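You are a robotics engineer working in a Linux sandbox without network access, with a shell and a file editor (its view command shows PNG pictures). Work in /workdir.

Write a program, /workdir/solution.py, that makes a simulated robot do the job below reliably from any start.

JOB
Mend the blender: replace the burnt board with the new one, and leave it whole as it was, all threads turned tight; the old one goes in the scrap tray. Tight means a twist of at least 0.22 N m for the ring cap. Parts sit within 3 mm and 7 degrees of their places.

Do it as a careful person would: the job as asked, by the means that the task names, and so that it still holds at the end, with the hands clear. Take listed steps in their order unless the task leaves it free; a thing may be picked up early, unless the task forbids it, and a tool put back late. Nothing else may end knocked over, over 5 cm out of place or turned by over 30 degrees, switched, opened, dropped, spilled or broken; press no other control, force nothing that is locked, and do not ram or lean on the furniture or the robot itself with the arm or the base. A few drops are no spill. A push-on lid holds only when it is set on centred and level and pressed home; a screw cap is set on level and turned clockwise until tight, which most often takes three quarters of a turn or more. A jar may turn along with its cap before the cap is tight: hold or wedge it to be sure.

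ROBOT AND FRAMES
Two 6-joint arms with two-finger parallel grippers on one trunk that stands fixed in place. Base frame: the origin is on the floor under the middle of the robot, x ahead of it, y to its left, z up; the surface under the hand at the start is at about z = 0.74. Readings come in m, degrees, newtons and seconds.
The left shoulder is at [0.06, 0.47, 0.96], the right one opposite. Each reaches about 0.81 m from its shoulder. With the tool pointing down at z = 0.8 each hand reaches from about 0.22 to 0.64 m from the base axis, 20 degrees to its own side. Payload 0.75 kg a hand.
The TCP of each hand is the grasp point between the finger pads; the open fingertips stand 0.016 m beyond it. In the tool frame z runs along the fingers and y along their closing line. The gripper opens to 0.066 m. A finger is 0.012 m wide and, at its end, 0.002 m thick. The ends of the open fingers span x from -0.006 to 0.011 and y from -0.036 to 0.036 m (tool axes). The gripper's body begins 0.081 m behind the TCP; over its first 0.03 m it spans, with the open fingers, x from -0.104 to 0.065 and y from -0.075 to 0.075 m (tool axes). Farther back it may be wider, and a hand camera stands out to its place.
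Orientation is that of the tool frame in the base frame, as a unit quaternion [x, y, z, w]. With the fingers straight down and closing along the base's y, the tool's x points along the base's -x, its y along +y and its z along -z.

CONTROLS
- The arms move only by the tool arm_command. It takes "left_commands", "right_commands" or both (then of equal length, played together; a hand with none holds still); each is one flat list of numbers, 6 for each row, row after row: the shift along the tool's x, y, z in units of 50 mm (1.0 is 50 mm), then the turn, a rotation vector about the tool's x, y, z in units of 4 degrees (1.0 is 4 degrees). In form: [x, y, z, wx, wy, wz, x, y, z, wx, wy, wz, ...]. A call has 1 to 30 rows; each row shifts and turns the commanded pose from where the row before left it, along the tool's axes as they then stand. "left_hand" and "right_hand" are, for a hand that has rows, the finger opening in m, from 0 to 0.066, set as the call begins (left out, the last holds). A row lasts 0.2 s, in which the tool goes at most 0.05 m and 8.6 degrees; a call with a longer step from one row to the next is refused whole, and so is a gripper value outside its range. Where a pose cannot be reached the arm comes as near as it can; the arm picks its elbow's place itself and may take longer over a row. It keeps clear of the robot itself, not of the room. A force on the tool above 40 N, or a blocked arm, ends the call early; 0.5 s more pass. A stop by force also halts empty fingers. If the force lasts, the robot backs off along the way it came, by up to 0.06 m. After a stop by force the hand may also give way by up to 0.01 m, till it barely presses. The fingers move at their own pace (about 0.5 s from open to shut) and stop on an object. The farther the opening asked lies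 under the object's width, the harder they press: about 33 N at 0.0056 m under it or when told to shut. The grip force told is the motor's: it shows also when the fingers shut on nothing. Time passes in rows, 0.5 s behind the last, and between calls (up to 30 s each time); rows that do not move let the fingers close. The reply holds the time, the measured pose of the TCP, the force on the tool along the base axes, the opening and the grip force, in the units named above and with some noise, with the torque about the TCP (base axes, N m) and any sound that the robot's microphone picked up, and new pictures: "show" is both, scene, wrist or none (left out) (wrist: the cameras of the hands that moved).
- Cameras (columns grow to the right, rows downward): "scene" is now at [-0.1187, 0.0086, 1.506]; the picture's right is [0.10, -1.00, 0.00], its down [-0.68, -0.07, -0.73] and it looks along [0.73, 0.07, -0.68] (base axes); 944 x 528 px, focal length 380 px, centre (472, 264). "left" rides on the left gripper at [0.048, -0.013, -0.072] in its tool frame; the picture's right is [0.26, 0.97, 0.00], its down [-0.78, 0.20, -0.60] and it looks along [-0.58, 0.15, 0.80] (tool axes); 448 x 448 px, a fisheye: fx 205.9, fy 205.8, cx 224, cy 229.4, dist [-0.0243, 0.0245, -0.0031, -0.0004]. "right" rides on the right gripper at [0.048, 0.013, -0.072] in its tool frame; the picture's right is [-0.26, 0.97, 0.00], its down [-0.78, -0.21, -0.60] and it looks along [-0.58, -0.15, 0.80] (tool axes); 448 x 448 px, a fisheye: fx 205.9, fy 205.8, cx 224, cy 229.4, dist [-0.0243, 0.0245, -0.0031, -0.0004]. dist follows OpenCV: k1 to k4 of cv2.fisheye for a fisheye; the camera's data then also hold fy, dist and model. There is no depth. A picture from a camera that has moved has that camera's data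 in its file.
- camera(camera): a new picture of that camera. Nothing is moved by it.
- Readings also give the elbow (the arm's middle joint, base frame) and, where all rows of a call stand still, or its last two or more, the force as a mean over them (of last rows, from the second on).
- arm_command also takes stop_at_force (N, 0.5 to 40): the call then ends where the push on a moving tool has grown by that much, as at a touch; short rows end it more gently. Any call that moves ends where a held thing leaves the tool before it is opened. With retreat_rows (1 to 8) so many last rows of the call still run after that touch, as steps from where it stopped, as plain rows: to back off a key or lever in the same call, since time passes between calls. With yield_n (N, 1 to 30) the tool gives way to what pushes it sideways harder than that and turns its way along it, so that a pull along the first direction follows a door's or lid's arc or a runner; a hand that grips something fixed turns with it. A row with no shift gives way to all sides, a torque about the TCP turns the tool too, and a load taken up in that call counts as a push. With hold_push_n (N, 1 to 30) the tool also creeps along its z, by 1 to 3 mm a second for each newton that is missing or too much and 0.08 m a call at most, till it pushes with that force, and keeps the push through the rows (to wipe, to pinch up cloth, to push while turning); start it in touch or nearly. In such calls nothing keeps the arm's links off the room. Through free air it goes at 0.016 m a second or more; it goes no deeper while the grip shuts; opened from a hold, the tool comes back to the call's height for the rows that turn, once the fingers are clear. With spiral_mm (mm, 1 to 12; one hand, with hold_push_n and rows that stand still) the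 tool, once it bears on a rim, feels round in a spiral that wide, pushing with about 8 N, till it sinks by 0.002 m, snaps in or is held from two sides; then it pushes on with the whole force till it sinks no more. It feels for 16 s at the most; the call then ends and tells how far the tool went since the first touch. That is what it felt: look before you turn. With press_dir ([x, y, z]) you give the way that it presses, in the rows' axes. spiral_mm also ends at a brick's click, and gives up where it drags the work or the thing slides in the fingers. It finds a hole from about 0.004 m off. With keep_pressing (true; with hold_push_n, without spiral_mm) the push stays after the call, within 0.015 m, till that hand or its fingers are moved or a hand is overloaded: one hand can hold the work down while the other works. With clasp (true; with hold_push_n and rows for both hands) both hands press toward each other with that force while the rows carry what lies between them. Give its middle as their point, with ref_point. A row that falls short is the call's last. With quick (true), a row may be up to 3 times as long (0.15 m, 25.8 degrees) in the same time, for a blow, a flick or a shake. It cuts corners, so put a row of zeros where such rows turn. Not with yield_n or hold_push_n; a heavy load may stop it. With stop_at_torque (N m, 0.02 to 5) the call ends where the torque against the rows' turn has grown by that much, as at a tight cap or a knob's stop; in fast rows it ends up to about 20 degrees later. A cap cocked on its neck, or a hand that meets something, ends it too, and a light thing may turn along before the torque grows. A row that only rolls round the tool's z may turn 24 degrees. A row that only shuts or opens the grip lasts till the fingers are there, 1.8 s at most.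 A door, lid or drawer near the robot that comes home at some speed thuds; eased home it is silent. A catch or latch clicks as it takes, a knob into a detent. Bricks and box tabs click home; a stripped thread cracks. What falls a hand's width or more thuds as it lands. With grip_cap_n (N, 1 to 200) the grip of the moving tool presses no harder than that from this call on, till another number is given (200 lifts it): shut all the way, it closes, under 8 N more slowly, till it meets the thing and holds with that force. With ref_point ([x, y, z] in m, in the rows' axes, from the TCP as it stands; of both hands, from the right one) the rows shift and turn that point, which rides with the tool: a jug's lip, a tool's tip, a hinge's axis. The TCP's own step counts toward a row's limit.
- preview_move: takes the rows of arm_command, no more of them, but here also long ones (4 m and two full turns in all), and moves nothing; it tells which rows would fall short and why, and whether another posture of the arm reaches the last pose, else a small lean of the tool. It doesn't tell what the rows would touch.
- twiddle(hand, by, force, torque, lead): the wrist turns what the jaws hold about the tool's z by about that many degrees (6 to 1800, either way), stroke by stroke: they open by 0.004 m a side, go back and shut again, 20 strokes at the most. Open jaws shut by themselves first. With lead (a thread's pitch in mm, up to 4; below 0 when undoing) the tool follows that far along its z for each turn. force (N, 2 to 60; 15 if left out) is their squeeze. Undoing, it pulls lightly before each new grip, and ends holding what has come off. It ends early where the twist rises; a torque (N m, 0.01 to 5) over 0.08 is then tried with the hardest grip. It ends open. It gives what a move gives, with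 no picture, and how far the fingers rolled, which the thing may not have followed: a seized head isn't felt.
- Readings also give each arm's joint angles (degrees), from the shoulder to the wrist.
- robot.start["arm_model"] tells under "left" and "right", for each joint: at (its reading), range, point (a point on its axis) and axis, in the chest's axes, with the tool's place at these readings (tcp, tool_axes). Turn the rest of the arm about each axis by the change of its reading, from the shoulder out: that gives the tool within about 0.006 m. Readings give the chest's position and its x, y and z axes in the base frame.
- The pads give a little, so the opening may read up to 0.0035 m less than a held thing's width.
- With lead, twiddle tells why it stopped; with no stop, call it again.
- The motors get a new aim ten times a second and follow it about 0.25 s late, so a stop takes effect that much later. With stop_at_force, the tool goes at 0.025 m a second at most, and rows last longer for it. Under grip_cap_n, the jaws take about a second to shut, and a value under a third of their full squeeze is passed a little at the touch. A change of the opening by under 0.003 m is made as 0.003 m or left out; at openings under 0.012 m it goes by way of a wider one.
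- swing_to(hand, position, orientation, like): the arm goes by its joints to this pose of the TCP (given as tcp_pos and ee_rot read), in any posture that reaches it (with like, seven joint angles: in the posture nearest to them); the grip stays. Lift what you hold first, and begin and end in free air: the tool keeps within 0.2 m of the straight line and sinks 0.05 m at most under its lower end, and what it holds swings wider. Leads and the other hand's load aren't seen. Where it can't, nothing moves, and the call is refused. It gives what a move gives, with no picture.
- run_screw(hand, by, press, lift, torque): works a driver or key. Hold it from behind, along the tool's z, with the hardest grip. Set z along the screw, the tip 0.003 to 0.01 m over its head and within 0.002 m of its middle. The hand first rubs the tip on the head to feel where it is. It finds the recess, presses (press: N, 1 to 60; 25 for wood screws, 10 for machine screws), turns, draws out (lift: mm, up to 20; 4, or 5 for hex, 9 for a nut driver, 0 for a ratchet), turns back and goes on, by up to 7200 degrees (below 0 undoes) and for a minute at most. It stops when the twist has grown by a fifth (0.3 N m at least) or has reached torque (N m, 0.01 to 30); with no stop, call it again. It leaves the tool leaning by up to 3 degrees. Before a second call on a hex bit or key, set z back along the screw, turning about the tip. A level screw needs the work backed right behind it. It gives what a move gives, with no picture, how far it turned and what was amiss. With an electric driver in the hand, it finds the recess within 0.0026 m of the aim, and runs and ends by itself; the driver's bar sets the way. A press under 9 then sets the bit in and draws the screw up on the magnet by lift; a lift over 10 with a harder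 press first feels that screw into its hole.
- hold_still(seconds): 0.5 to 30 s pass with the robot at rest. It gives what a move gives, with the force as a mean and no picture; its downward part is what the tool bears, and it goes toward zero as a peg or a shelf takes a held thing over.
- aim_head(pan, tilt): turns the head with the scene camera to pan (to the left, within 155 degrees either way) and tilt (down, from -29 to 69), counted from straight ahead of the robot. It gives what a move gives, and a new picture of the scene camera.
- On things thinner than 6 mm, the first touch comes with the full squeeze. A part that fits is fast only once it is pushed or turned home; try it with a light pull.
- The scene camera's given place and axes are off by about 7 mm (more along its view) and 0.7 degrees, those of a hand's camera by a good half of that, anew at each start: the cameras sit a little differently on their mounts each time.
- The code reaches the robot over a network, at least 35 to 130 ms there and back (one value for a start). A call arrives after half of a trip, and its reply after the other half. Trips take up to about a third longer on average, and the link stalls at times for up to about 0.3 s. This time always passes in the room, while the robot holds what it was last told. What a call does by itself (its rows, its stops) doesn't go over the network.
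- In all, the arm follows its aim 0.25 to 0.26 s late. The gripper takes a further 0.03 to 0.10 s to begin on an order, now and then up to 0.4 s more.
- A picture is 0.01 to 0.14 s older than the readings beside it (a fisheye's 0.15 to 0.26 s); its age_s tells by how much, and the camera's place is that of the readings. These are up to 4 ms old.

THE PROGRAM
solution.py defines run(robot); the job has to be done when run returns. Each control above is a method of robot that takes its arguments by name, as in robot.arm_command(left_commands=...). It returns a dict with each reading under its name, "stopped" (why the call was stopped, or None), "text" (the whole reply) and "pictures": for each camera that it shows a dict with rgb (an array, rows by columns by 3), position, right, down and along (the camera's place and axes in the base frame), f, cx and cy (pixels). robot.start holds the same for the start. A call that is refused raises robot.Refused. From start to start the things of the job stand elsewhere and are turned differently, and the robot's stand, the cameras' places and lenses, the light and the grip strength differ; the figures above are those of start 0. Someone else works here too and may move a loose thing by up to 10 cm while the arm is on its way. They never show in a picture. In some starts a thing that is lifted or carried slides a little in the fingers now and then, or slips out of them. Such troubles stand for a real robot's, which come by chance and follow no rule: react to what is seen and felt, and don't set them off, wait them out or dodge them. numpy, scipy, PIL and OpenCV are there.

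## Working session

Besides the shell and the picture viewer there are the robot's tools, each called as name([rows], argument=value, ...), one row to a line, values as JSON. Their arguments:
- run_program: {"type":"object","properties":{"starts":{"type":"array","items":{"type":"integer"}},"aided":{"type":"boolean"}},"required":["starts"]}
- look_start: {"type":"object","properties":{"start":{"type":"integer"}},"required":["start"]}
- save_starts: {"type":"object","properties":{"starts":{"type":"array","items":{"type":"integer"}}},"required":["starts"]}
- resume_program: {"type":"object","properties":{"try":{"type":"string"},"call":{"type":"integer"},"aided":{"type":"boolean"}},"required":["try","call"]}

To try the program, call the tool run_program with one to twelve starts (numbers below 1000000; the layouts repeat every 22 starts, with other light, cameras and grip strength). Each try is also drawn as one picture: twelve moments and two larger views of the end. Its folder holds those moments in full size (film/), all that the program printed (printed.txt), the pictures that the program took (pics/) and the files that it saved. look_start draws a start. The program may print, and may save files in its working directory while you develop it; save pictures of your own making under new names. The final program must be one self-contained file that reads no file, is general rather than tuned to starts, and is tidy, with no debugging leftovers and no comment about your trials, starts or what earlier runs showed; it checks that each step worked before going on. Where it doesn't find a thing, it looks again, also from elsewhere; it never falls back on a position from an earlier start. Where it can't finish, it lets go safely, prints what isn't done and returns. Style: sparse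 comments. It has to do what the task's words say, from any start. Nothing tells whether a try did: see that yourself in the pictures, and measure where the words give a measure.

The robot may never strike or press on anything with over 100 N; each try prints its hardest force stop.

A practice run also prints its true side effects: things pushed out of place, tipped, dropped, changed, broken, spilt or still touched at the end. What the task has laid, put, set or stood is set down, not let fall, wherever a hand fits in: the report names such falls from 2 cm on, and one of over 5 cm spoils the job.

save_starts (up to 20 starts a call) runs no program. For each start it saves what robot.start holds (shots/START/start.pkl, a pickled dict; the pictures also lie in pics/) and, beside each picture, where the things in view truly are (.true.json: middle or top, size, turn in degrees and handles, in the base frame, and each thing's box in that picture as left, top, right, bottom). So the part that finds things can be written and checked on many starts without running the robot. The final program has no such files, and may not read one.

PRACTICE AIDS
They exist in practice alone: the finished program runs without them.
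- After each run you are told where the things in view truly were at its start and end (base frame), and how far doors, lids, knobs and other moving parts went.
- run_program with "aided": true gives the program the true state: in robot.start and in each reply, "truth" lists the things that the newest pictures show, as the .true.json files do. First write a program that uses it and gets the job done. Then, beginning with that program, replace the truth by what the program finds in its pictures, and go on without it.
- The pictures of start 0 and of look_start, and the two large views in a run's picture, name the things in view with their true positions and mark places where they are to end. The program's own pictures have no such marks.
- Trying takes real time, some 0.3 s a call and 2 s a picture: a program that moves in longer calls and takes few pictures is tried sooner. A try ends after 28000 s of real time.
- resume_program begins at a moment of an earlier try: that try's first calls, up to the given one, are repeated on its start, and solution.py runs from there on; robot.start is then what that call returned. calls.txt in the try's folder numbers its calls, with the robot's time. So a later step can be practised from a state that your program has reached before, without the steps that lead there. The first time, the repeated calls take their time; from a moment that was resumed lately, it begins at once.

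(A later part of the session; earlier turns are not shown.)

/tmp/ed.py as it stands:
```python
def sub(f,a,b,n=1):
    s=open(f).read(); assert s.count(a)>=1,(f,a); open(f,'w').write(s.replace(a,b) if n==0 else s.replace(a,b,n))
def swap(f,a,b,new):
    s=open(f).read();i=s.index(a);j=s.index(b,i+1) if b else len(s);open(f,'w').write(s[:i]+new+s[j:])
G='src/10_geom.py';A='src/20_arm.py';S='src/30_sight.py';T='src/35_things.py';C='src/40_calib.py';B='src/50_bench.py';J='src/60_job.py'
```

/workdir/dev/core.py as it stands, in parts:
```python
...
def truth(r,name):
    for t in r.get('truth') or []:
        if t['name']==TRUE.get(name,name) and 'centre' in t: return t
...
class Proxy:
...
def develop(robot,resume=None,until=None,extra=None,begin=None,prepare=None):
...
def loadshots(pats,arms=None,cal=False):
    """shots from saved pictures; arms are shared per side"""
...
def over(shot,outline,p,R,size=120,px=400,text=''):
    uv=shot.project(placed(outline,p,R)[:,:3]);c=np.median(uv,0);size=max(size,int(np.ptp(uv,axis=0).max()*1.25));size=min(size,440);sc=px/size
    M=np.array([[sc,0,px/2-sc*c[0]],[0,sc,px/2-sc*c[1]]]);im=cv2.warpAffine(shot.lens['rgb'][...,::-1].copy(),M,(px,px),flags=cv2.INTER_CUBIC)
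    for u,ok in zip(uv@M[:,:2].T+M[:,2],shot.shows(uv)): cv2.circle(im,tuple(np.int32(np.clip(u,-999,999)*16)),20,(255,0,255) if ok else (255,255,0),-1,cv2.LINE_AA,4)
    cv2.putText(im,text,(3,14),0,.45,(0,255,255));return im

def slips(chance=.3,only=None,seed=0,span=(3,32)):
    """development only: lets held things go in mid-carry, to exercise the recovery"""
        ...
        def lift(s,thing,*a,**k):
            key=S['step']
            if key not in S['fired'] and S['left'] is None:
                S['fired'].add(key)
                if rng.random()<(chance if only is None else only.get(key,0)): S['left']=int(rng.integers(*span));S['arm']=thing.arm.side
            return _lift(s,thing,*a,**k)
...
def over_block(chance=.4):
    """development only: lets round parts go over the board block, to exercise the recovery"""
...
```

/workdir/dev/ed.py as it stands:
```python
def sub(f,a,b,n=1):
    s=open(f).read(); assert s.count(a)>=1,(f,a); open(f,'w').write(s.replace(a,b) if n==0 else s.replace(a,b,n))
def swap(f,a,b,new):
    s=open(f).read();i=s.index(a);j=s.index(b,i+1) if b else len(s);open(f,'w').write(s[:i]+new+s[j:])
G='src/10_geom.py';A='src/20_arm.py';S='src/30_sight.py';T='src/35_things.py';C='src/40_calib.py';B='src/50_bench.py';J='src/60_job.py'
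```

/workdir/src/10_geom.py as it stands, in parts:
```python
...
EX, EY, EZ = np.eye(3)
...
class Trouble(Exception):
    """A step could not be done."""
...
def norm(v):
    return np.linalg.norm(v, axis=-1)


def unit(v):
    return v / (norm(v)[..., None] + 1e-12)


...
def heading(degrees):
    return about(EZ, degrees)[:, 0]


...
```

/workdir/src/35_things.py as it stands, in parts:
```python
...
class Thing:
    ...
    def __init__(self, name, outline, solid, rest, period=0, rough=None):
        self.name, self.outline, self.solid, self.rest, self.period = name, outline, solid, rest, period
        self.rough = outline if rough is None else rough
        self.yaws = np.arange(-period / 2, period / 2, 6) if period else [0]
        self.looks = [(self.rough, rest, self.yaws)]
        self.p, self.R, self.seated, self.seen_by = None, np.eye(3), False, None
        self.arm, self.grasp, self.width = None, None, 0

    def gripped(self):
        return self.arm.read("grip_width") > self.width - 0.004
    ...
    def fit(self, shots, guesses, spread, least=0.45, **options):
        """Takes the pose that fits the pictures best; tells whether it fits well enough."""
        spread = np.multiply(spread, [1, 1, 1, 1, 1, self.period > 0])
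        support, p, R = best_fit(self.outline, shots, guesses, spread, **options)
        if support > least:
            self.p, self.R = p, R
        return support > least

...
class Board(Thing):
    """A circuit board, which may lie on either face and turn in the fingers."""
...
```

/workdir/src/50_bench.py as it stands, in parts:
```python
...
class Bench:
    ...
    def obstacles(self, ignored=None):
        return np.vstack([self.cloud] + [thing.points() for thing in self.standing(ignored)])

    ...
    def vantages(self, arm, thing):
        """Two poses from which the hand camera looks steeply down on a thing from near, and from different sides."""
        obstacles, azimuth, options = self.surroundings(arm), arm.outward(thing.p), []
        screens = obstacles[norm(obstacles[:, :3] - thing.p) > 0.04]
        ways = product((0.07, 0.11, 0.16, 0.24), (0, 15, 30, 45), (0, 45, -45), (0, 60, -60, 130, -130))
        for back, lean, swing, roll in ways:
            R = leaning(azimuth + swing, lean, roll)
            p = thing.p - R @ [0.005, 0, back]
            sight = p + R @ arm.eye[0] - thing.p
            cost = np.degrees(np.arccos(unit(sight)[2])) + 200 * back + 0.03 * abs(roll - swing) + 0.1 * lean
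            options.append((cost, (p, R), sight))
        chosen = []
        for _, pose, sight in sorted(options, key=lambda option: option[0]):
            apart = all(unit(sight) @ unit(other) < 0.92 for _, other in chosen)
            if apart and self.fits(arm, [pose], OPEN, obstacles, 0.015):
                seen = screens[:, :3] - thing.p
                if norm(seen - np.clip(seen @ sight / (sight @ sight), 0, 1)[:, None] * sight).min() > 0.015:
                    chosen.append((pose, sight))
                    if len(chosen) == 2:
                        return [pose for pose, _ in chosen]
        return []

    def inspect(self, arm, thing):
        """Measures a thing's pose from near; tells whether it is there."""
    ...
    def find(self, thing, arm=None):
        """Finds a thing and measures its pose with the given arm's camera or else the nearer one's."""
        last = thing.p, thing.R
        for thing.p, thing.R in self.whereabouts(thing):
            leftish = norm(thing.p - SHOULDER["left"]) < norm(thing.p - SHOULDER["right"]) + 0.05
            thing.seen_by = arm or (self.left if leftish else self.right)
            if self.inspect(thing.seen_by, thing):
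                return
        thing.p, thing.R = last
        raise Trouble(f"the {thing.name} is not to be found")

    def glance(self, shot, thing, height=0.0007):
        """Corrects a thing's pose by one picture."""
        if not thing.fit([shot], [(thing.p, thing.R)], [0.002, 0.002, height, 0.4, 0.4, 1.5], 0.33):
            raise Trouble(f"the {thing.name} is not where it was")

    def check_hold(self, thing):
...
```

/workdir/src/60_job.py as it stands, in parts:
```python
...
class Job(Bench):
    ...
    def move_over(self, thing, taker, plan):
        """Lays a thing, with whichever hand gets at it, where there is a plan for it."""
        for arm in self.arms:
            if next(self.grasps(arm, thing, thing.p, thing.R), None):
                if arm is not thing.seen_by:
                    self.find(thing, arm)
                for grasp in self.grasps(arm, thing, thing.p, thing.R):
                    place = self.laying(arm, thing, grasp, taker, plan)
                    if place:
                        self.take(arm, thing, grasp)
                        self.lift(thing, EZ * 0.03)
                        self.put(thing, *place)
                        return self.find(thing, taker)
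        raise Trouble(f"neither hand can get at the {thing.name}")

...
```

```bash
cd /workdir && python - <<'E'
import sys; sys.path.insert(0,'dev')
from ed import *
sub(J,'''                        self.lift(thing, EZ * 0.03)
''','''                        self.lift(thing, EZ * 0.045)
''')
E
cat > solution.py <<'E'
import sys; sys.path.insert(0,'/workdir/dev')
from core import *
def run(robot): develop(robot,prepare=slips(.3,seed=5))
E
```

```text
(no output)
```

run_program(starts=[10,12,13,14,15,16,17,18,19,20], aided=true)

```text
start 10: the program ran to its end; ended at 4383 s after 2095 calls; force stops 0; side effects: rw cap on the floor; picture: runs/093_start10/film.png
truly, at the start (base frame, m): new board middle [0.354, 0.262, 0.744], turned -95.0 degrees; handle shell middle [0.47, 0.17, 0.903], turned -90.0 degrees; ring cap middle [0.47, 0.17, 0.947], turned -90.0 degrees; top knob middle [0.47, 0.17, 0.96], turned -90.0 degrees; scrap tray top [0.51, -0.13, 0.744], turned -90.0 degrees; blender body middle [0.47, 0.17, 0.854], turned -90.0 degrees; board block middle [0.53, 0.37, 0.748], turned -90.0 degrees
truly, at the end (base frame, m): handle shell middle [0.47, 0.17, 0.903], turned -89.0 degrees; ring cap middle [0.923, 2.245, 0.026], turned -113.0 degrees; top knob middle [0.528, 0.483, 0.746], turned -53.0 degrees; burnt board middle [0.519, -0.091, 0.749], turned 176.0 degrees; scrap tray top [0.51, -0.13, 0.744], turned -90.0 degrees; scrap tray middle [0.51, -0.13, 0.757], turned -90.0 degrees; leaflet middle [0.75, 0.037, 0.873], turned -78.0 degrees; blender body middle [0.47, 0.17, 0.854], turned -89.0 degrees; board block middle [0.529, 0.37, 0.748], turned -92.0 degrees
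  [drop] remove_knob (529.5 483.0 850.6) rel (46.0 310.7 85.1) w 0.000
remove_knob: left arm: dropped
remove_shell: left arm: stopped in row 11 (left hand): the held thing left the tool; the commanded pose is now the measured one
  [drop] scrap_burnt (491.0 -117.2 850.0) rel (7.5 -289.5 84.5) w 0.000
scrap_burnt: right arm: dropped
  [drop] fit_ring (550.8 405.5 901.7) rel (67.3 233.2 136.2) w 0.000
fit_ring: left arm: dropped
fit_ring: the ring cap is not to be found
fit_ring: the ring cap is not to be found
fit_ring: the ring cap is not to be found
fit_ring: the ring cap is not to be found
fit_ring: the ring cap is not to be found
fit_ring: the ring cap is not to be found
FAILED in fit_ring Trouble('given up')

start 12: the program ran to its end; ended at 2234 s after 1159 calls; force stops 0; side effects: none; picture: runs/093_start12/film.png
truly, at the start (base frame, m): new board middle [0.395, 0.411, 0.744], turned 113.0 degrees; handle shell middle [0.42, 0.22, 0.903], turned -90.0 degrees; ring cap middle [0.42, 0.22, 0.947], turned -90.0 degrees; top knob middle [0.42, 0.22, 0.96], turned -90.0 degrees; scrap tray top [0.46, -0.08, 0.744], turned -90.0 degrees; blender body middle [0.42, 0.22, 0.854], turned -90.0 degrees
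truly, at the end (base frame, m): handle shell middle [0.42, 0.22, 0.903], turned -87.0 degrees; ring cap middle [0.42, 0.22, 0.947], turned 73.0 degrees; top knob middle [0.42, 0.22, 0.96], turned -90.0 degrees; burnt board middle [0.463, -0.076, 0.749], turned 179.0 degrees; scrap tray top [0.46, -0.08, 0.744], turned -90.0 degrees; board block middle [0.477, 0.42, 0.748], turned -91.0 degrees; blender body middle [0.42, 0.22, 0.854], turned -90.0 degrees
  [drop] stand_board (461.8 406.6 881.1) rel (44.9 192.0 115.6) w 0.000
stand_board: left arm: dropped
  [drop] remove_knob (482.1 338.5 973.4) rel (65.2 123.9 207.9) w 0.000
remove_knob: left arm: dropped
  [drop] remove_ring (433.2 615.4 771.0) rel (16.3 400.8 5.5) w 0.000
remove_ring: left arm: dropped
  [drop] remove_shell (422.0 219.5 1017.5) rel (5.1 4.9 252.0) w 0.000
remove_shell: left arm: dropped
  [drop] fit_board (479.9 419.7 829.8) rel (63.0 205.1 64.3) w 0.000
fit_board: left arm: dropped
DONE 2233.7 1159 119

start 13: the program ran to its end; ended at 2021 s after 1026 calls; force stops 0; side effects: none; picture: runs/093_start13/film.png
truly, at the start (base frame, m): new board middle [0.515, 0.181, 0.744], turned -76.0 degrees; handle shell middle [0.42, 0.12, 0.903], turned -90.0 degrees; ring cap middle [0.42, 0.12, 0.947], turned -90.0 degrees; top knob middle [0.42, 0.12, 0.96], turned -90.0 degrees; scrap tray top [0.46, -0.18, 0.744], turned -90.0 degrees; blender body middle [0.42, 0.12, 0.854], turned -90.0 degrees; board block middle [0.48, 0.32, 0.748], turned -90.0 degrees; scrap tray middle [0.46, -0.18, 0.757], turned -90.0 degrees
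truly, at the end (base frame, m): handle shell middle [0.42, 0.121, 0.903], turned -89.0 degrees; ring cap middle [0.42, 0.12, 0.947], turned 46.0 degrees; top knob middle [0.42, 0.12, 0.96], turned -90.0 degrees; burnt board middle [0.463, -0.178, 0.749], turned 125.0 degrees; scrap tray top [0.46, -0.18, 0.744], turned -90.0 degrees; board block middle [0.479, 0.32, 0.748], turned -91.0 degrees
  [drop] stand_board (420.8 355.2 807.5) rel (4.7 235.1 42.0) w 0.000
stand_board: left arm: dropped
DONE 2020.9 1026 101

start 14: the program ran to its end; ended at 2455 s after 1324 calls; force stops 0; side effects: none; picture: runs/093_start14/film.png
truly, at the start (base frame, m): new board middle [0.604, 0.15, 0.744], turned -30.0 degrees; handle shell middle [0.47, 0.12, 0.903], turned -90.0 degrees; ring cap middle [0.47, 0.12, 0.947], turned -90.0 degrees; top knob middle [0.47, 0.12, 0.96], turned -90.0 degrees; scrap tray top [0.51, -0.18, 0.744], turned -90.0 degrees; blender body middle [0.47, 0.12, 0.854], turned -90.0 degrees; scrap tray middle [0.51, -0.18, 0.757], turned -90.0 degrees; board block middle [0.53, 0.32, 0.748], turned -90.0 degrees
truly, at the end (base frame, m): handle shell middle [0.47, 0.12, 0.903], turned -93.0 degrees; ring cap middle [0.47, 0.12, 0.947], turned 49.0 degrees; top knob middle [0.47, 0.12, 0.96], turned -90.0 degrees; burnt board middle [0.513, -0.177, 0.748], turned -56.0 degrees; scrap tray top [0.51, -0.18, 0.744], turned -90.0 degrees; board block middle [0.53, 0.32, 0.748], turned -91.0 degrees
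  [drop] remove_ring (596.8 436.0 867.1) rel (134.8 314.9 101.6) w 0.000
remove_ring: left arm: dropped
  [drop] remove_shell (467.0 115.4 1044.5) rel (5.0 -5.7 279.0) w 0.000
remove_shell: left arm: dropped
  [drop] remove_burnt (352.9 54.5 859.3) rel (-109.1 -66.6 93.8) w 0.000
remove_burnt: left arm: dropped
DONE 2455.3 1324 122

start 15: the program ran to its end; ended at 2955 s after 1501 calls; force stops 0; side effects: none; picture: runs/093_start15/film.png
truly, at the start (base frame, m): new board middle [0.301, 0.239, 0.744], turned -10.0 degrees; handle shell middle [0.42, 0.12, 0.903], turned -90.0 degrees; ring cap middle [0.42, 0.12, 0.947], turned -90.0 degrees; top knob middle [0.42, 0.12, 0.96], turned -90.0 degrees; scrap tray top [0.46, -0.18, 0.744], turned -90.0 degrees; blender body middle [0.42, 0.12, 0.854], turned -90.0 degrees; scrap tray middle [0.46, -0.18, 0.757], turned -90.0 degrees
truly, at the end (base frame, m): handle shell middle [0.42, 0.119, 0.903], turned -87.0 degrees; ring cap middle [0.42, 0.12, 0.947], turned 55.0 degrees; top knob middle [0.42, 0.12, 0.96], turned 130.0 degrees; burnt board middle [0.462, -0.18, 0.749], turned 127.0 degrees; scrap tray top [0.461, -0.181, 0.744], turned -90.0 degrees; board block middle [0.479, 0.32, 0.748], turned -91.0 degrees
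  [drop] remove_knob (458.3 163.0 1001.5) rel (36.2 45.4 236.0) w 0.000
remove_knob: left arm: dropped
  [drop] scrap_burnt (370.0 -53.6 816.8) rel (-52.1 -171.2 51.3) w 0.000
scrap_burnt: right arm: dropped
  [drop] fit_board (457.6 267.6 789.9) rel (35.5 150.0 24.4) w 0.000
fit_board: left arm: dropped
  [drop] fit_shell (494.9 392.9 873.6) rel (72.8 275.3 108.1) w 0.000
fit_shell: left arm: dropped
  [drop] fit_knob (291.0 433.1 825.9) rel (-131.1 315.5 60.4) w 0.000
fit_knob: left arm: dropped
fit_knob: the knob is not where it was
DONE 2954.8 1501 153

start 16: the program ran to its end; ended at 1969 s after 1015 calls; force stops 0; side effects: none; picture: runs/093_start16/film.png
truly, at the start (base frame, m): new board middle [0.612, 0.379, 0.744], turned -126.0 degrees; handle shell middle [0.42, 0.17, 0.903], turned -90.0 degrees; ring cap middle [0.42, 0.17, 0.947], turned -90.0 degrees; top knob middle [0.42, 0.17, 0.96], turned -90.0 degrees; scrap tray top [0.46, -0.13, 0.744], turned -90.0 degrees; blender body middle [0.42, 0.17, 0.854], turned -90.0 degrees; board block middle [0.48, 0.37, 0.748], turned -90.0 degrees
truly, at the end (base frame, m): handle shell middle [0.42, 0.17, 0.903], turned -88.0 degrees; ring cap middle [0.42, 0.17, 0.947], turned 67.0 degrees; top knob middle [0.42, 0.17, 0.96], turned -90.0 degrees; burnt board middle [0.463, -0.129, 0.749], turned 132.0 degrees; scrap tray top [0.461, -0.131, 0.744], turned -90.0 degrees; board block middle [0.478, 0.37, 0.748], turned -91.0 degrees
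  [drop] remove_burnt (405.2 160.6 939.8) rel (-9.9 -3.6 174.3) w 0.029
remove_burnt: left arm: dropped
DONE 1969.3 1015 100

start 17: the program ran to its end; ended at 2070 s after 1058 calls; force stops 0; side effects: none; picture: runs/093_start17/film.png
truly, at the start (base frame, m): new board middle [0.364, -0.015, 0.744], turned 169.0 degrees; handle shell middle [0.37, 0.12, 0.903], turned -90.0 degrees; ring cap middle [0.37, 0.12, 0.947], turned -90.0 degrees; top knob middle [0.37, 0.12, 0.96], turned -90.0 degrees; scrap tray top [0.41, -0.18, 0.744], turned -90.0 degrees; blender body middle [0.37, 0.12, 0.854], turned -90.0 degrees; scrap tray middle [0.41, -0.18, 0.757], turned -90.0 degrees; board block middle [0.43, 0.32, 0.748], turned -90.0 degrees
truly, at the end (base frame, m): handle shell middle [0.37, 0.12, 0.903], turned -88.0 degrees; ring cap middle [0.37, 0.12, 0.947], turned 73.0 degrees; top knob middle [0.37, 0.12, 0.96], turned -90.0 degrees; burnt board middle [0.412, -0.179, 0.749], turned 131.0 degrees; scrap tray top [0.41, -0.18, 0.744], turned -90.0 degrees; board block middle [0.429, 0.32, 0.748], turned -91.0 degrees
  [drop] remove_knob (419.4 467.8 854.4) rel (28.7 337.4 88.9) w 0.000
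remove_knob: left arm: dropped
  [drop] fit_knob (449.3 223.5 983.9) rel (58.6 93.1 218.4) w 0.000
fit_knob: left arm: dropped
DONE 2069.6 1058 106

start 18: the program ran to its end; ended at 2137 s after 1104 calls; force stops 0; side effects: none; picture: runs/093_start18/film.png
truly, at the start (base frame, m): new board middle [0.576, 0.235, 0.744], turned -101.0 degrees; handle shell middle [0.47, 0.12, 0.903], turned -90.0 degrees; ring cap middle [0.47, 0.12, 0.947], turned -90.0 degrees; top knob middle [0.47, 0.12, 0.96], turned -90.0 degrees; scrap tray top [0.51, -0.18, 0.744], turned -90.0 degrees; blender body middle [0.47, 0.12, 0.854], turned -90.0 degrees; scrap tray middle [0.51, -0.18, 0.757], turned -90.0 degrees
truly, at the end (base frame, m): handle shell middle [0.47, 0.12, 0.903], turned -87.0 degrees; ring cap middle [0.47, 0.12, 0.947], turned 49.0 degrees; top knob middle [0.47, 0.12, 0.96], turned -91.0 degrees; burnt board middle [0.514, -0.178, 0.749], turned 123.0 degrees; scrap tray top [0.51, -0.18, 0.744], turned -90.0 degrees; board block middle [0.529, 0.321, 0.748], turned -91.0 degrees
  [drop] stand_board (569.7 233.6 776.8) rel (105.3 119.0 11.3) w 0.000
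stand_board: left arm: dropped
  [drop] remove_ring (547.0 219.6 964.3) rel (82.6 105.0 198.8) w 0.000
remove_ring: left arm: dropped
  [drop] fit_knob (465.5 524.8 788.2) rel (1.1 410.2 22.7) w 0.000
fit_knob: left arm: dropped
DONE 2137.4 1104 110

start 19: the program ran to its end; ended at 2645 s after 1379 calls; force stops 0; side effects: none; picture: runs/093_start19/film.png
truly, at the start (base frame, m): new board middle [0.471, 0.189, 0.744], turned 127.0 degrees; handle shell middle [0.47, 0.07, 0.903], turned -90.0 degrees; ring cap middle [0.47, 0.07, 0.947], turned -90.0 degrees; top knob middle [0.47, 0.07, 0.96], turned -90.0 degrees; scrap tray top [0.51, -0.23, 0.744], turned -90.0 degrees; blender body middle [0.47, 0.07, 0.854], turned -90.0 degrees; board block middle [0.53, 0.27, 0.748], turned -90.0 degrees
truly, at the end (base frame, m): handle shell middle [0.469, 0.07, 0.903], turned -92.0 degrees; ring cap middle [0.47, 0.07, 0.947], turned 60.0 degrees; top knob middle [0.47, 0.07, 0.96], turned 176.0 degrees; burnt board middle [0.512, -0.229, 0.749], turned 118.0 degrees; scrap tray top [0.51, -0.23, 0.744], turned -90.0 degrees
  [drop] remove_shell (468.6 73.4 1012.2) rel (-5.9 3.3 246.7) w 0.000
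remove_shell: left arm: dropped
  [drop] fit_board (521.3 238.5 872.5) rel (46.8 168.4 107.0) w 0.000
fit_board: left arm: dropped
  [drop] fit_ring (560.4 214.5 958.4) rel (85.9 144.4 192.9) w 0.000
fit_ring: left arm: dropped
  [drop] fit_knob (517.6 136.3 1004.7) rel (43.1 66.2 239.2) w 0.000
fit_knob: left arm: dropped
DONE 2644.8 1379 156

start 20: the program ran to its end; ended at 731 s after 333 calls; force stops 0; side effects: none; picture: runs/093_start20/film.png
truly, at the start (base frame, m): new board middle [0.279, 0.111, 0.744], turned 96.0 degrees; handle shell middle [0.37, 0.02, 0.903], turned -90.0 degrees; ring cap middle [0.37, 0.02, 0.947], turned -90.0 degrees; top knob middle [0.37, 0.02, 0.96], turned -90.0 degrees; scrap tray top [0.41, -0.28, 0.744], turned -90.0 degrees; blender body middle [0.37, 0.02, 0.854], turned -90.0 degrees; scrap tray middle [0.41, -0.28, 0.757], turned -90.0 degrees; board block middle [0.43, 0.22, 0.748], turned -90.0 degrees; leaflet middle [0.593, -0.269, 0.873], turned -88.0 degrees
truly, at the end (base frame, m): new board middle [0.318, 0.052, 0.744], turned -5.0 degrees; handle shell middle [0.37, 0.02, 0.903], turned -90.0 degrees; ring cap middle [0.37, 0.02, 0.947], turned -90.0 degrees; top knob middle [0.37, 0.02, 0.96], turned -90.0 degrees; scrap tray top [0.41, -0.28, 0.744], turned -90.0 degrees; blender body middle [0.37, 0.02, 0.854], turned -90.0 degrees; board block middle [0.43, 0.22, 0.748], turned -90.0 degrees; scrap tray middle [0.41, -0.28, 0.757], turned -90.0 degrees; leaflet middle [0.593, -0.269, 0.873], turned -88.0 degrees
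  [drop] stand_board (304.6 68.5 859.8) rel (-69.3 51.4 94.3) w 0.000
stand_board: left arm: dropped
stand_board: neither hand can get at the new board
stand_board: the new board is not where it was
stand_board: the new board is not where it was
stand_board: the new board is not where it was
stand_board: the new board is not where it was
stand_board: the new board is not where it was
FAILED in stand_board Trouble('given up')
```

```bash
cd /workdir && L=$(grep -n "DROP" runs/093_start20/log.txt | head -1 | cut -d: -f1); tail -n +$L runs/093_start20/log.txt | grep -v "search\|find\|grip -> . (0.066\|^ *inspect [a-z]\|File\|\^\|self\.\|raise\|step()\|Traceback\|~~\|try: r=g\|return " | awk '!/refine/ || prev~/glance/ {print} {prev=$0}' | head -60 | cut -c1-170; ls runs/093_start20/*.pkl | sed -n 's/.*\/p0\([3-9][0-9]\)_/\1_/p' | tr '\n' ' ' | sed 's/.pkl//g' | cut -c1-900
```

```text
!! DROP (304.6 68.5 859.8)
!! stopped dropped
core.Trouble: left arm: dropped

grip -> l (0.016,) 0.0161 0.0N
line -> r (330.5 -542.5 1080.0) err (0.6 0.5 0.0) F [6.8, -1.8, 5.1] Tz -0.07
    travel -> l (433.6 239.9 825.1) err (3.8 -3.6 17.9) q [ 26.  22. 106.  19.  43.  65.]
    pic 31
    travel -> l (430.1 215.0 828.3) err (1.5 0.1 7.4) q [  34.   28.   94.   -0.   58. -103.]
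    pic 32
  inspect -> True board block (433.9 218.3 758.5)[yaw -0.0 z [-0.  -0.1 89.9]] TRUE [0.43, 0.22, 0.748] yaw -90.0 tilt 0 z [0.74, 0.757]
    travel -> l (297.6 74.9 813.3) err (3.0 -3.7 11.2) q [ 59.  25. 105.  -0.  35.  60.]
    pic 33
    travel -> l (282.5 84.4 850.4) err (1.5 -1.4 9.4) q [  60.   18.  108.   -1.   39. -128.]
    pic 34
  inspect -> True new board (321.0 49.6 748.8)[yaw 84.5 z [-2.7 -2.2 86.6]] TRUE [0.318, 0.052, 0.744] yaw -5.0 tilt 86 z [0.737, 0.751]
core.Trouble: neither hand can get at the new board

line -> l (282.5 84.4 850.4) err (-0.3 0.3 1.4) F [-4.2, 6.8, 0.1] Tz -0.03
line -> r (330.5 -542.5 1080.0) err (-0.5 0.4 -0.0) F [-5.6, 1.8, -4.7] Tz 0.08
    travel -> l (433.6 239.8 825.3) err (4.6 -0.9 10.2) q [ 26.  23. 106.  17.  43.  66.]
    pic 35
    travel -> l (430.1 215.0 828.5) err (1.4 -0.5 7.3) q [  35.   28.   94.   -0.   57. -103.]
    pic 36
  inspect -> True board block (433.9 218.2 757.8)[yaw 0.1 z [-0.1 -0.2 89.8]] TRUE [0.43, 0.22, 0.748] yaw -90.0 tilt 0 z [0.74, 0.757]
    travel -> l (293.8 100.7 842.4) err (2.6 -2.3 9.6) q [ 57.  14. 123.   1.  13. 129.]
    pic 37
    travel -> l (330.4 106.7 842.4) err (0.9 1.5 6.9) q [ 42.  22. 109.  41.  42. 139.]
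    pic 38
  inspect -> True new board (321.3 49.3 750.2)[yaw 84.6 z [-4.6 -1.  85.3]] TRUE [0.318, 0.052, 0.744] yaw -5.0 tilt 86 z [0.737, 0.751]
take new board (321.3 49.3 750.2)[yaw 84.6 z [-4.6 -1.  85.3]] TRUE [0.318, 0.052, 0.744] yaw -5.0 tilt 86 z [0.737, 0.751]
  travel -> l (315.9 50.0 802.1) err (0.5 -4.5 10.1) q [ 74.  35. 102. -66.  46. 121.]
  line -> l (315.9 50.0 794.1) err (-0.5 -0.3 -0.0) F [-0.1, -2.0, 2.4] Tz 0.13
  pic 39
  glance new board (321.3 49.3 750.2)[yaw 84.6 z [-4.6 -1.  85.3]] TRUE [0.318, 0.052, 0.744] yaw -5.0 tilt 86 z [0.737, 0.751]
    refine 0.26 moved (-1.4 0.3 -0.3) [-0.1  0.1  0.5]
core.Trouble: the new board is not where it was

line -> l (315.9 50.0 802.1) err (-1.4 0.5 -1.0) F [-0.4, 3.2, 4.2] Tz -0.06
line -> r (330.5 -542.5 1080.0) err (-0.2 0.4 -0.4) F [7.6, -2.6, 4.3] Tz 0.01
    travel -> l (433.6 239.8 824.5) err (3.7 -2.3 11.1) q [ 27.  23. 106.  17.  43.  67.]
    pic 40
    travel -> l (430.1 214.9 827.8) err (2.0 0.3 7.0) q [  34.   28.   94.   -0.   57. -103.]
    pic 41
  inspect -> True board block (433.8 218.5 758.1)[yaw 0.0 z [-0.1 -0.3 89.7]] TRUE [0.43, 0.22, 0.748] yaw -90.0 tilt 0 z [0.74, 0.757]
    travel -> l (294.1 100.4 843.8) err (1.7 -5.4 10.8) q [ 58.  14. 122.  -1.  14. 131.]
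    pic 42
    travel -> l (330.7 106.4 843.8) err (0.3 -0.0 7.3) q [ 42.  22. 109.  41.  42. 140.]
    pic 43
  inspect -> True new board (321.1 49.3 749.8)[yaw 84.6 z [-2.7 -1.4 87. ]] TRUE [0.318, 0.052, 0.744] yaw -5.0 tilt 86 z [0.737, 0.751]
take new board (321.1 49.3 749.8)[yaw 84.6 z [-2.7 -1.4 87. ]] TRUE [0.318, 0.052, 0.744] yaw -5.0 tilt 86 z [0.737, 0.751]
  travel -> l (315.6 49.7 801.7) err (2.2 -4.4 12.6) q [ 74.  35. 101. -65.  48. 118.]
  line -> l (315.6 49.7 793.7) err (-0.5 -0.8 0.6) F [0.5, -1.5, 2.8] Tz 0.16
  pic 44
  glance new board (321.1 49.3 749.8)[yaw 84.6 z [-2.7 -1.4 87. ]] TRUE [0.318, 0.052, 0.744] yaw -5.0 tilt 86 z [0.737, 0.751]
    refine 0.21 moved (-0.2 0.3 -0.1) [0.  0.  0.6]
core.Trouble: the new board is not where it was

line -> l (315.6 49.7 801.7) err (-0.8 -0.3 0.0) F [-0.1, -1.7, 2.8] Tz -0.10
line -> r (330.5 -542.5 1080.0) err (-0.8 -0.1 0.0) F [-5.6, 1.4, -4.5] Tz -0.01
30_left_take-new 31_left_inspect-board 32_left_inspect-board 33_left_inspect-new 34_left_inspect-new 35_left_inspect-board 36_left_inspect-board 37_left_inspect-new 38_left_inspect-new 39_left_take-new 40_left_inspect-board 41_left_inspect-board 42_left_inspect-new 43_left_inspect-new 44_left_take-new 45_left_inspect-board 46_left_inspect-board 47_left_inspect-new 48_left_inspect-new 49_left_take-new 50_left_inspect-board 51_left_inspect-board 52_left_inspect-new 53_left_inspect-new 54_left_take-new 55_left_inspect-board 56_left_inspect-board 57_left_inspect-new 58_left_inspect-new 59_left_take-new 60_left_develop 
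```

```bash
cd /workdir && cat > /tmp/o.py <<'E'
import sys; sys.path.insert(0,'/workdir/dev')
from core import *
b=Board("new board",GREEN,GOLD);ims=[]
for n in (38,39,44,49):
    s=loadshots('runs/093_start20/p0%d_*'%n,cal=True)[0];p,R,_=s.things['new board'];ims.append(over(s,b.outline,p,R,160,400,str(n)))
cv2.imwrite('/tmp/a.png',np.hstack(ims))
E
python /tmp/o.py; grep -A1 "glance new" runs/093_start20/log.txt | grep refine
```

```text
    refine 0.93 moved (-0.5 0.6 0.4) [-0.  -0.   0.1]
    refine 0.26 moved (-1.4 0.3 -0.3) [-0.1  0.1  0.5]
    refine 0.21 moved (-0.2 0.3 -0.1) [0.  0.  0.6]
    refine 0.24 moved (-0.8 0.9 0.2) [-0.2  0.1  0.4]
    refine 0.21 moved (-1.2 0.5 -0.0) [-0.   0.   0.4]
    refine 0.25 moved (-1.4 0.8 -0.0) [-0.   0.1  0.7]
```

View /tmp/a.png

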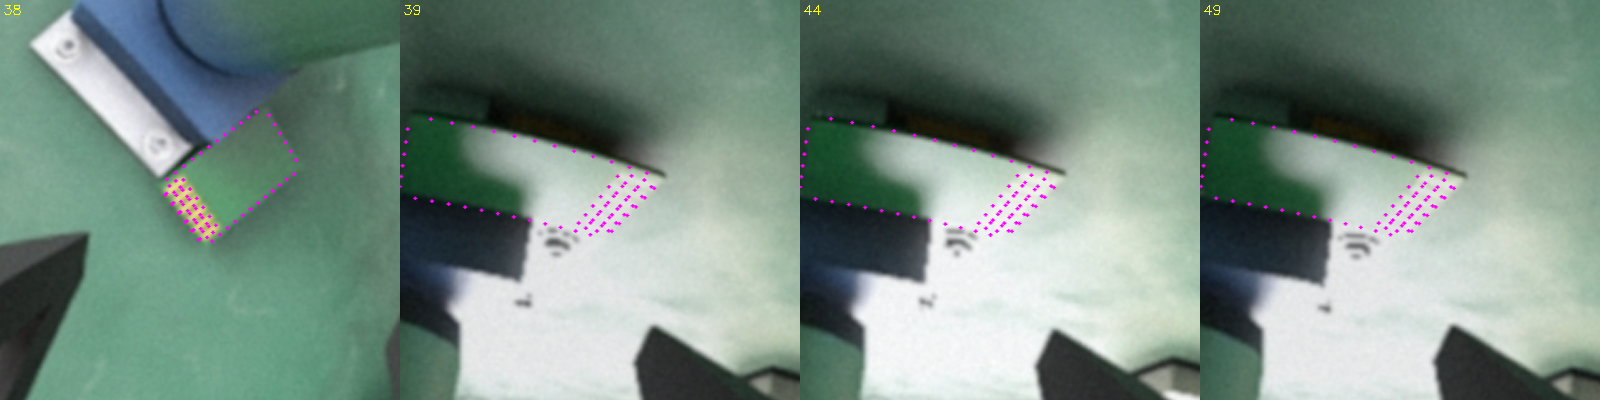

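```bash
cd /workdir && python - <<'E'
import sys; sys.path.insert(0,'dev')
from ed import *
sub(B,'''        """Corrects a thing's pose by one picture."""
        if not thing.fit([shot], [(thing.p, thing.R)], [0.002, 0.002, height, 0.4, 0.4, 1.5], 0.33):
            raise Trouble(f"the {thing.name} is not where it was")
''','''        """Corrects a thing's pose by one picture. Glare may hide it: a place where it was found anew is trusted."""
        if not thing.fit([shot], [(thing.p, thing.R)], [0.002, 0.002, height, 0.4, 0.4, 1.5], 0.33):
            before, thing.missed_at = thing.missed_at, thing.p
            if norm(thing.p - before) > 0.004:
                raise Trouble(f"the {thing.name} is not where it was")
''')
sub(T,'''        self.arm, self.grasp, self.width = None, None, 0
''','''        self.arm, self.grasp, self.width = None, None, 0
        self.missed_at, self.searches = np.zeros(3), 0
''')
sub(B,'''        """Two poses from which the hand camera looks steeply down on a thing from near, and from different sides."""
''','''        """Two poses from which the hand camera looks steeply down on a thing; others after each search in vain."""
''')
sub(B,'''        screens = obstacles[norm(obstacles[:, :3] - thing.p) > 0.04]
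''','''        screens = obstacles[norm(obstacles[:, :3] - thing.p) > 0.04]
        best = unit(EZ + heading(137.5 * thing.searches) * min(thing.searches, 0.5))
''')
sub(B,"np.arccos(unit(sight)[2])","np.arccos(unit(sight) @ best)")
sub(B,'''            if self.inspect(thing.seen_by, thing):
                return
        thing.p, thing.R = last
''','''            if self.inspect(thing.seen_by, thing):
                thing.searches = 0
                return
        (thing.p, thing.R), thing.searches = last, thing.searches + 1
''')
E
grep -n "CHECKPOINT" runs/093_start20/log.txt; tail -3 runs/093_start20/calls.txt; cat dev/build.py
```

```text
1:== CHECKPOINT survey call 0 t 0.0 real 0 cpu 1
123:== CHECKPOINT stand_board call 111 t 240.0 real 121 cpu 18
331 729.0 s arm_command
332 730.2 s arm_command
333 731.4 s arm_command
import glob,re
s='\n\n'.join(open(f).read().strip('\n')+'\n' for f in sorted(glob.glob('/workdir/src/*.py')))
s=re.sub(r'^ *log\(.*\n','',s,flags=re.M)
s=re.sub(r'\n{4,}','\n\n\n',s)
open('/workdir/solution.py','w').write(s);compile(s,'solution.py','exec');print(s.count('\n'),'lines; longest',max(map(len,s.splitlines())))
```

```bash
cd /workdir && cat > solution.py <<'E'
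import sys; sys.path.insert(0,'/workdir/dev')
from core import *
def oblique(job,robot):
    g=Job.vantages;n=[0]
    def f(s,arm,thing):
        n[0]+=1;thing.searches=n[0];r=g(s,arm,thing);thing.searches=0;return r
    Job.vantages=f
def run(robot):
    c=tuple(truth(robot.start,'blender')['centre'][:2])
    develop(robot,prepare={(.37,.02):slips(.3,seed=5),(.47,.07):over_block(.45)}.get(c,oblique))
E
```

```text
(no output)
```

run_program(starts=[20,9,4,21], aided=true)

```text
start 20: the program ran to its end; ended at 2460 s after 1269 calls; force stops 0; side effects: none; picture: runs/094_start20/film.png
truly, at the start (base frame, m): new board middle [0.279, 0.111, 0.744], turned 96.0 degrees; handle shell middle [0.37, 0.02, 0.903], turned -90.0 degrees; ring cap middle [0.37, 0.02, 0.947], turned -90.0 degrees; top knob middle [0.37, 0.02, 0.96], turned -90.0 degrees; scrap tray top [0.41, -0.28, 0.744], turned -90.0 degrees; blender body middle [0.37, 0.02, 0.854], turned -90.0 degrees; scrap tray middle [0.41, -0.28, 0.757], turned -90.0 degrees; board block middle [0.43, 0.22, 0.748], turned -90.0 degrees; leaflet middle [0.593, -0.269, 0.873], turned -88.0 degrees
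truly, at the end (base frame, m): handle shell middle [0.37, 0.02, 0.903], turned -91.0 degrees; ring cap middle [0.37, 0.02, 0.947], turned 72.0 degrees; top knob middle [0.37, 0.02, 0.96], turned -90.0 degrees; burnt board middle [0.412, -0.279, 0.749], turned 119.0 degrees; scrap tray top [0.411, -0.28, 0.744], turned -90.0 degrees; scrap tray middle [0.411, -0.28, 0.757], turned -90.0 degrees
  [drop] stand_board (288.0 322.2 788.2) rel (-84.3 303.2 22.7) w 0.000
stand_board: left arm: dropped
  [drop] remove_ring (450.5 96.1 958.7) rel (78.2 77.1 193.2) w 0.000
remove_ring: left arm: dropped
  [drop] remove_shell (373.7 22.4 1009.5) rel (1.4 3.4 244.0) w 0.000
remove_shell: left arm: dropped
  [drop] scrap_burnt (306.6 -130.0 815.0) rel (-65.7 -149.0 49.5) w 0.000
scrap_burnt: right arm: dropped
  [drop] fit_board (419.9 175.1 880.8) rel (47.6 156.1 115.3) w 0.000
fit_board: left arm: dropped
  [drop] fit_ring (371.8 23.0 995.9) rel (-0.5 4.0 230.4) w 0.000
fit_ring: left arm: dropped
DONE 2459.5 1269 132

start 9: the program ran to its end; ended at 4219 s after 2310 calls; force stops 0; side effects: none; picture: runs/094_start9/film.png
truly, at the start (base frame, m): new board middle [0.51, 0.174, 0.744], turned -121.0 degrees; handle shell middle [0.47, 0.07, 0.903], turned -90.0 degrees; ring cap middle [0.47, 0.07, 0.947], turned -90.0 degrees; top knob middle [0.47, 0.07, 0.96], turned -90.0 degrees; scrap tray top [0.51, -0.23, 0.744], turned -90.0 degrees; blender body middle [0.47, 0.07, 0.854], turned -90.0 degrees; board block middle [0.53, 0.27, 0.748], turned -90.0 degrees; scrap tray middle [0.51, -0.23, 0.757], turned -90.0 degrees
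truly, at the end (base frame, m): handle shell middle [0.47, 0.07, 0.903], turned -87.0 degrees; ring cap middle [0.47, 0.07, 0.947], turned 27.0 degrees; top knob middle [0.47, 0.07, 0.96], turned -85.0 degrees; burnt board middle [0.512, -0.229, 0.749], turned 119.0 degrees; scrap tray top [0.51, -0.23, 0.744], turned -90.0 degrees
  [drop] park ring cap ('(59.2 -6.1 -12.9)', 180)
remove_ring: dropped
  [drop] park shell ('(131.5 41.7 17.8)', 180)
remove_shell: dropped
  [drop] bring shell ('(-22.9 -105.1 8.6)', 92)
fit_shell: dropped
fit_shell: left arm: stopped in row 7 (left hand): the held thing left the tool; the commanded pose is now the measured one
fit_ring: the ring cap does not get tight
  [drop] bring knob ('(-9.0 43.4 0.1)', 46)
fit_knob: dropped
DONE 4218.9 2310 199

start 4: the program ran to its end; ended at 1979 s after 1048 calls; force stops 0; side effects: none; picture: runs/094_start4/film.png
truly, at the start (base frame, m): new board middle [0.637, 0.351, 0.75], turned -114.0 degrees; handle shell middle [0.52, 0.17, 0.903], turned -90.0 degrees; ring cap middle [0.52, 0.17, 0.947], turned -90.0 degrees; top knob middle [0.52, 0.17, 0.96], turned -90.0 degrees; scrap tray top [0.56, -0.13, 0.744], turned -90.0 degrees; blender body middle [0.52, 0.17, 0.854], turned -90.0 degrees
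truly, at the end (base frame, m): handle shell middle [0.52, 0.17, 0.903], turned -95.0 degrees; ring cap middle [0.52, 0.17, 0.947], turned 64.0 degrees; top knob middle [0.52, 0.17, 0.96], turned -90.0 degrees; burnt board middle [0.563, -0.129, 0.749], turned -116.0 degrees; scrap tray top [0.561, -0.129, 0.744], turned -90.0 degrees
DONE 1979.3 1048 104

start 21: the program ran to its end; ended at 4011 s after 2243 calls; force stops 0; side effects: none; picture: runs/094_start21/film.png
truly, at the start (base frame, m): new board middle [0.382, 0.251, 0.744], turned 35.0 degrees; handle shell middle [0.47, 0.07, 0.903], turned -90.0 degrees; ring cap middle [0.47, 0.07, 0.947], turned -90.0 degrees; top knob middle [0.47, 0.07, 0.96], turned -90.0 degrees; scrap tray top [0.51, -0.23, 0.744], turned -90.0 degrees; blender body middle [0.47, 0.07, 0.854], turned -90.0 degrees; board block middle [0.423, 0.279, 0.748], turned -71.0 degrees; scrap tray middle [0.51, -0.23, 0.757], turned -90.0 degrees
truly, at the end (base frame, m): handle shell middle [0.47, 0.069, 0.903], turned -92.0 degrees; ring cap middle [0.47, 0.07, 0.947], turned 119.0 degrees; top knob middle [0.47, 0.07, 0.96], turned -103.0 degrees; burnt board middle [0.514, -0.228, 0.749], turned 119.0 degrees; scrap tray top [0.51, -0.23, 0.744], turned -90.0 degrees; board block middle [0.423, 0.278, 0.748], turned -72.0 degrees
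  [drop] park knob ('(164.8 -4.8 -13.3)', 0)
remove_knob: dropped
  [drop] park ring cap ('(34.3 -3.4 -2.4)', 153)
remove_ring: dropped
  [drop] bring shell ('(-31.5 -125.9 7.5)', 92)
fit_shell: dropped
fit_shell: left arm: stopped in row 6 (left hand): the held thing left the tool; the commanded pose is now the measured one
fit_shell: the fingers have not got the shell
fit_shell: the shell does not go over the board
  [drop] bring ring cap ('(-8.5 -26.1 3.4)', 180)
fit_ring: dropped
fit_ring: the ring cap does not get tight
DONE 4010.7 2243 168
```

```bash
cd /workdir && for r in 094_start9 094_start21; do L=$(grep -n "held thing left" runs/$r/log.txt | head -1 | cut -d: -f1); head -$L runs/$r/log.txt | grep -v "refine\|search\|find\|grip -> . (0.066\|^ *inspect [a-z]\|^ *glance [a-z]" | tail -24 | grep -v "^    line" | cut -c1-175; echo; done; L=$(grep -n "have not got" runs/094_start21/log.txt | tail -1 | cut -d: -f1); head -$L runs/094_start21/log.txt | grep -v "refine\|search\|find\|grip -> . (0.066\|^ *inspect [a-z]\|^ *glance [a-z]\|File\|\^\|self\.\|raise\|step()\|Traceback\|~~\|try: r=g\|return " | tail -20 | cut -c1-175
```

```text
put -> None shell (430.0 310.0 815.0)[yaw -120.6 z [ 0.  0. 90.]] TRUE [0.433, 0.31, 0.777] yaw -157.0 tilt 0 z [0.74, 0.815]
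    travel -> l (425.7 331.1 881.8) err (1.3 -0.1 -2.8) q [ 14.  11. 114.  17.  46.  68.]
    pic 131
    travel -> l (428.4 305.3 885.0) err (0.9 -0.2 4.7) q [ 24.  16. 103.  -0.  59. -82.]
    pic 132
  inspect -> True shell (428.2 310.1 814.4)[yaw -120.6 z [-0.1  0.  89.9]] TRUE [0.433, 0.31, 0.777] yaw -157.0 tilt 0 z [0.74, 0.815]
take shell (428.2 310.1 814.4)[yaw -120.6 z [-0.1  0.  89.9]] TRUE [0.433, 0.31, 0.777] yaw -157.0 tilt 0 z [0.74, 0.815]
  travel -> l (428.5 310.6 854.4) err (1.6 0.2 5.9) q [  14.   22.  103.   21.   61. -116.]
  line -> l (428.5 310.6 846.4) err (1.5 0.2 0.3) F [2.3, 0.9, 4.2] Tz -0.08
  pic 133
  glance -> None shell (428.3 310.1 814.8)[yaw -120.6 z [-0.1  0.1 89.8]] TRUE [0.433, 0.31, 0.777] yaw -157.0 tilt 0 z [0.74, 0.815]
  line -> l (428.9 310.4 832.8) err (0.8 0.0 -0.1) F [-2.0, 1.0, 2.7] Tz -0.08
  lower (428.6 310.6 814.9)
  lower -> (0.1)
  grip -> l (0,) 0.0508 24.6N
take -> None shell (428.3 310.1 814.8)[yaw -120.6 z [-0.1  0.1 89.8]] TRUE [0.433, 0.31, 0.778] yaw -157.0 tilt 0 z [0.74, 0.815]
line -> l (428.4 311.3 855.0) err (0.1 0.2 1.5) F [0.7, -0.5, -5.5] Tz 0.06
!! stopped stopped in row 7 (left hand): the held thing left the tool; the commanded pose is now the measured one

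    travel -> l (414.2 189.5 834.8) err (3.0 -2.6 8.4) q [ 33.  24. 103.  18.  44.  69.]
    pic 89
    travel -> l (393.4 178.9 834.8) err (2.7 -1.3 12.4) q [  41.   19.  109.    1.   35. -127.]
    pic 90
  inspect -> True shell (415.1 121.4 766.4)[yaw -123.9 z [-88.1   0.   -1.9]] TRUE [0.434, 0.151, 0.767] yaw 146.0 tilt 92 z [0.735, 0.798]
sits shell (-56.7 49.4 -173.7)
take shell (415.1 121.4 766.4)[yaw -123.9 z [-88.1   0.   -1.9]] TRUE [0.434, 0.151, 0.767] yaw 146.0 tilt 92 z [0.735, 0.798]
  travel -> l (442.6 162.3 820.1) err (3.7 -1.1 11.3) q [ 33.  36.  83.  16.  61. -95.]
  line -> l (442.7 162.2 812.1) err (0.4 -2.2 0.9) F [-0.5, -0.3, 2.0] Tz 0.02
  pic 91
  glance -> None shell (415.1 122.1 766.2)[yaw -123.9 z [-88.3   0.   -1.7]] TRUE [0.434, 0.151, 0.767] yaw 146.0 tilt 92 z [0.735, 0.798]
  line -> l (442.6 163.1 797.7) err (-0.9 -0.0 -1.6) F [1.9, -2.3, 3.5] Tz -0.02
  lower (442.6 163.1 779.7)
  lower -> (-0.2)
  grip -> l (0,) 0.0532 31.4N
take -> None shell (415.1 122.1 766.2)[yaw -123.9 z [-88.3   0.   -1.7]] TRUE [0.434, 0.151, 0.767] yaw 146.0 tilt 92 z [0.736, 0.799]
line -> l (442.6 163.6 824.7) err (0.3 -0.2 0.0) F [-0.8, 0.6, -5.7] Tz 0.08
put shell grasp (0.0 -0.3 -50.7)
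  !! stopped stopped in row 6 (left hand): the held thing left the tool; the commanded pose is now the measured one

    pic 92
    travel -> l (409.7 147.6 883.3) err (0.8 -1.0 9.2) q [ 48.  22.  94. -13.  54.   2.]
    pic 93
  inspect -> True shell (447.3 191.0 816.8)[yaw 106.7 z [ 6.5 -8.  79.6]] TRUE [0.447, 0.191, 0.777] yaw 158.0 tilt 180 z [0.74, 0.815]
sits shell (-24.5 119.0 -123.3)
take shell (447.3 191.0 816.8)[yaw 106.7 z [ 6.5 -8.  79.6]] TRUE [0.447, 0.191, 0.777] yaw 158.0 tilt 180 z [0.74, 0.815]
  travel -> l (443.9 190.1 855.8) err (1.1 -2.2 10.6) q [  41.   30.   85.  -10.   65. -116.]
  line -> l (444.2 189.9 847.8) err (0.5 -1.6 0.4) F [0.1, 0.4, 3.3] Tz 0.02
  pic 94
  glance -> None shell (446.0 190.5 817.2)[yaw 106.7 z [ 6.6 -8.  79.6]] TRUE [0.447, 0.191, 0.777] yaw 158.0 tilt 180 z [0.74, 0.815]
  line -> l (442.6 189.6 834.2) err (-0.6 0.4 -0.0) F [2.2, -1.1, 3.9] Tz 0.08
  lower (442.6 189.6 816.2)
    line -> l (442.6 189.6 831.2) err (-0.3 0.4 -0.7) F [-0.7, -0.1, 3.1] Tz 0.05
    line -> l (442.6 189.6 827.5) err (-0.2 0.7 -1.2) F [-3.2, 1.5, 2.5] Tz 0.07
    line -> l (442.6 189.6 823.2) err (0.0 -0.0 -0.5) F [1.4, -1.8, 3.3] Tz 0.08
    line -> l (442.6 189.6 819.7) err (-0.4 0.5 0.1) F [-0.7, 0.7, 2.8] Tz 0.03
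    line -> l (442.6 189.6 816.7) err (-0.4 0.3 -0.0) F [-2.1, 1.2, 2.5] Tz 0.04
  lower -> (0.5)
  grip -> l (0,) 0.0558 31.4N
core.Trouble: the fingers have not got the shell
```

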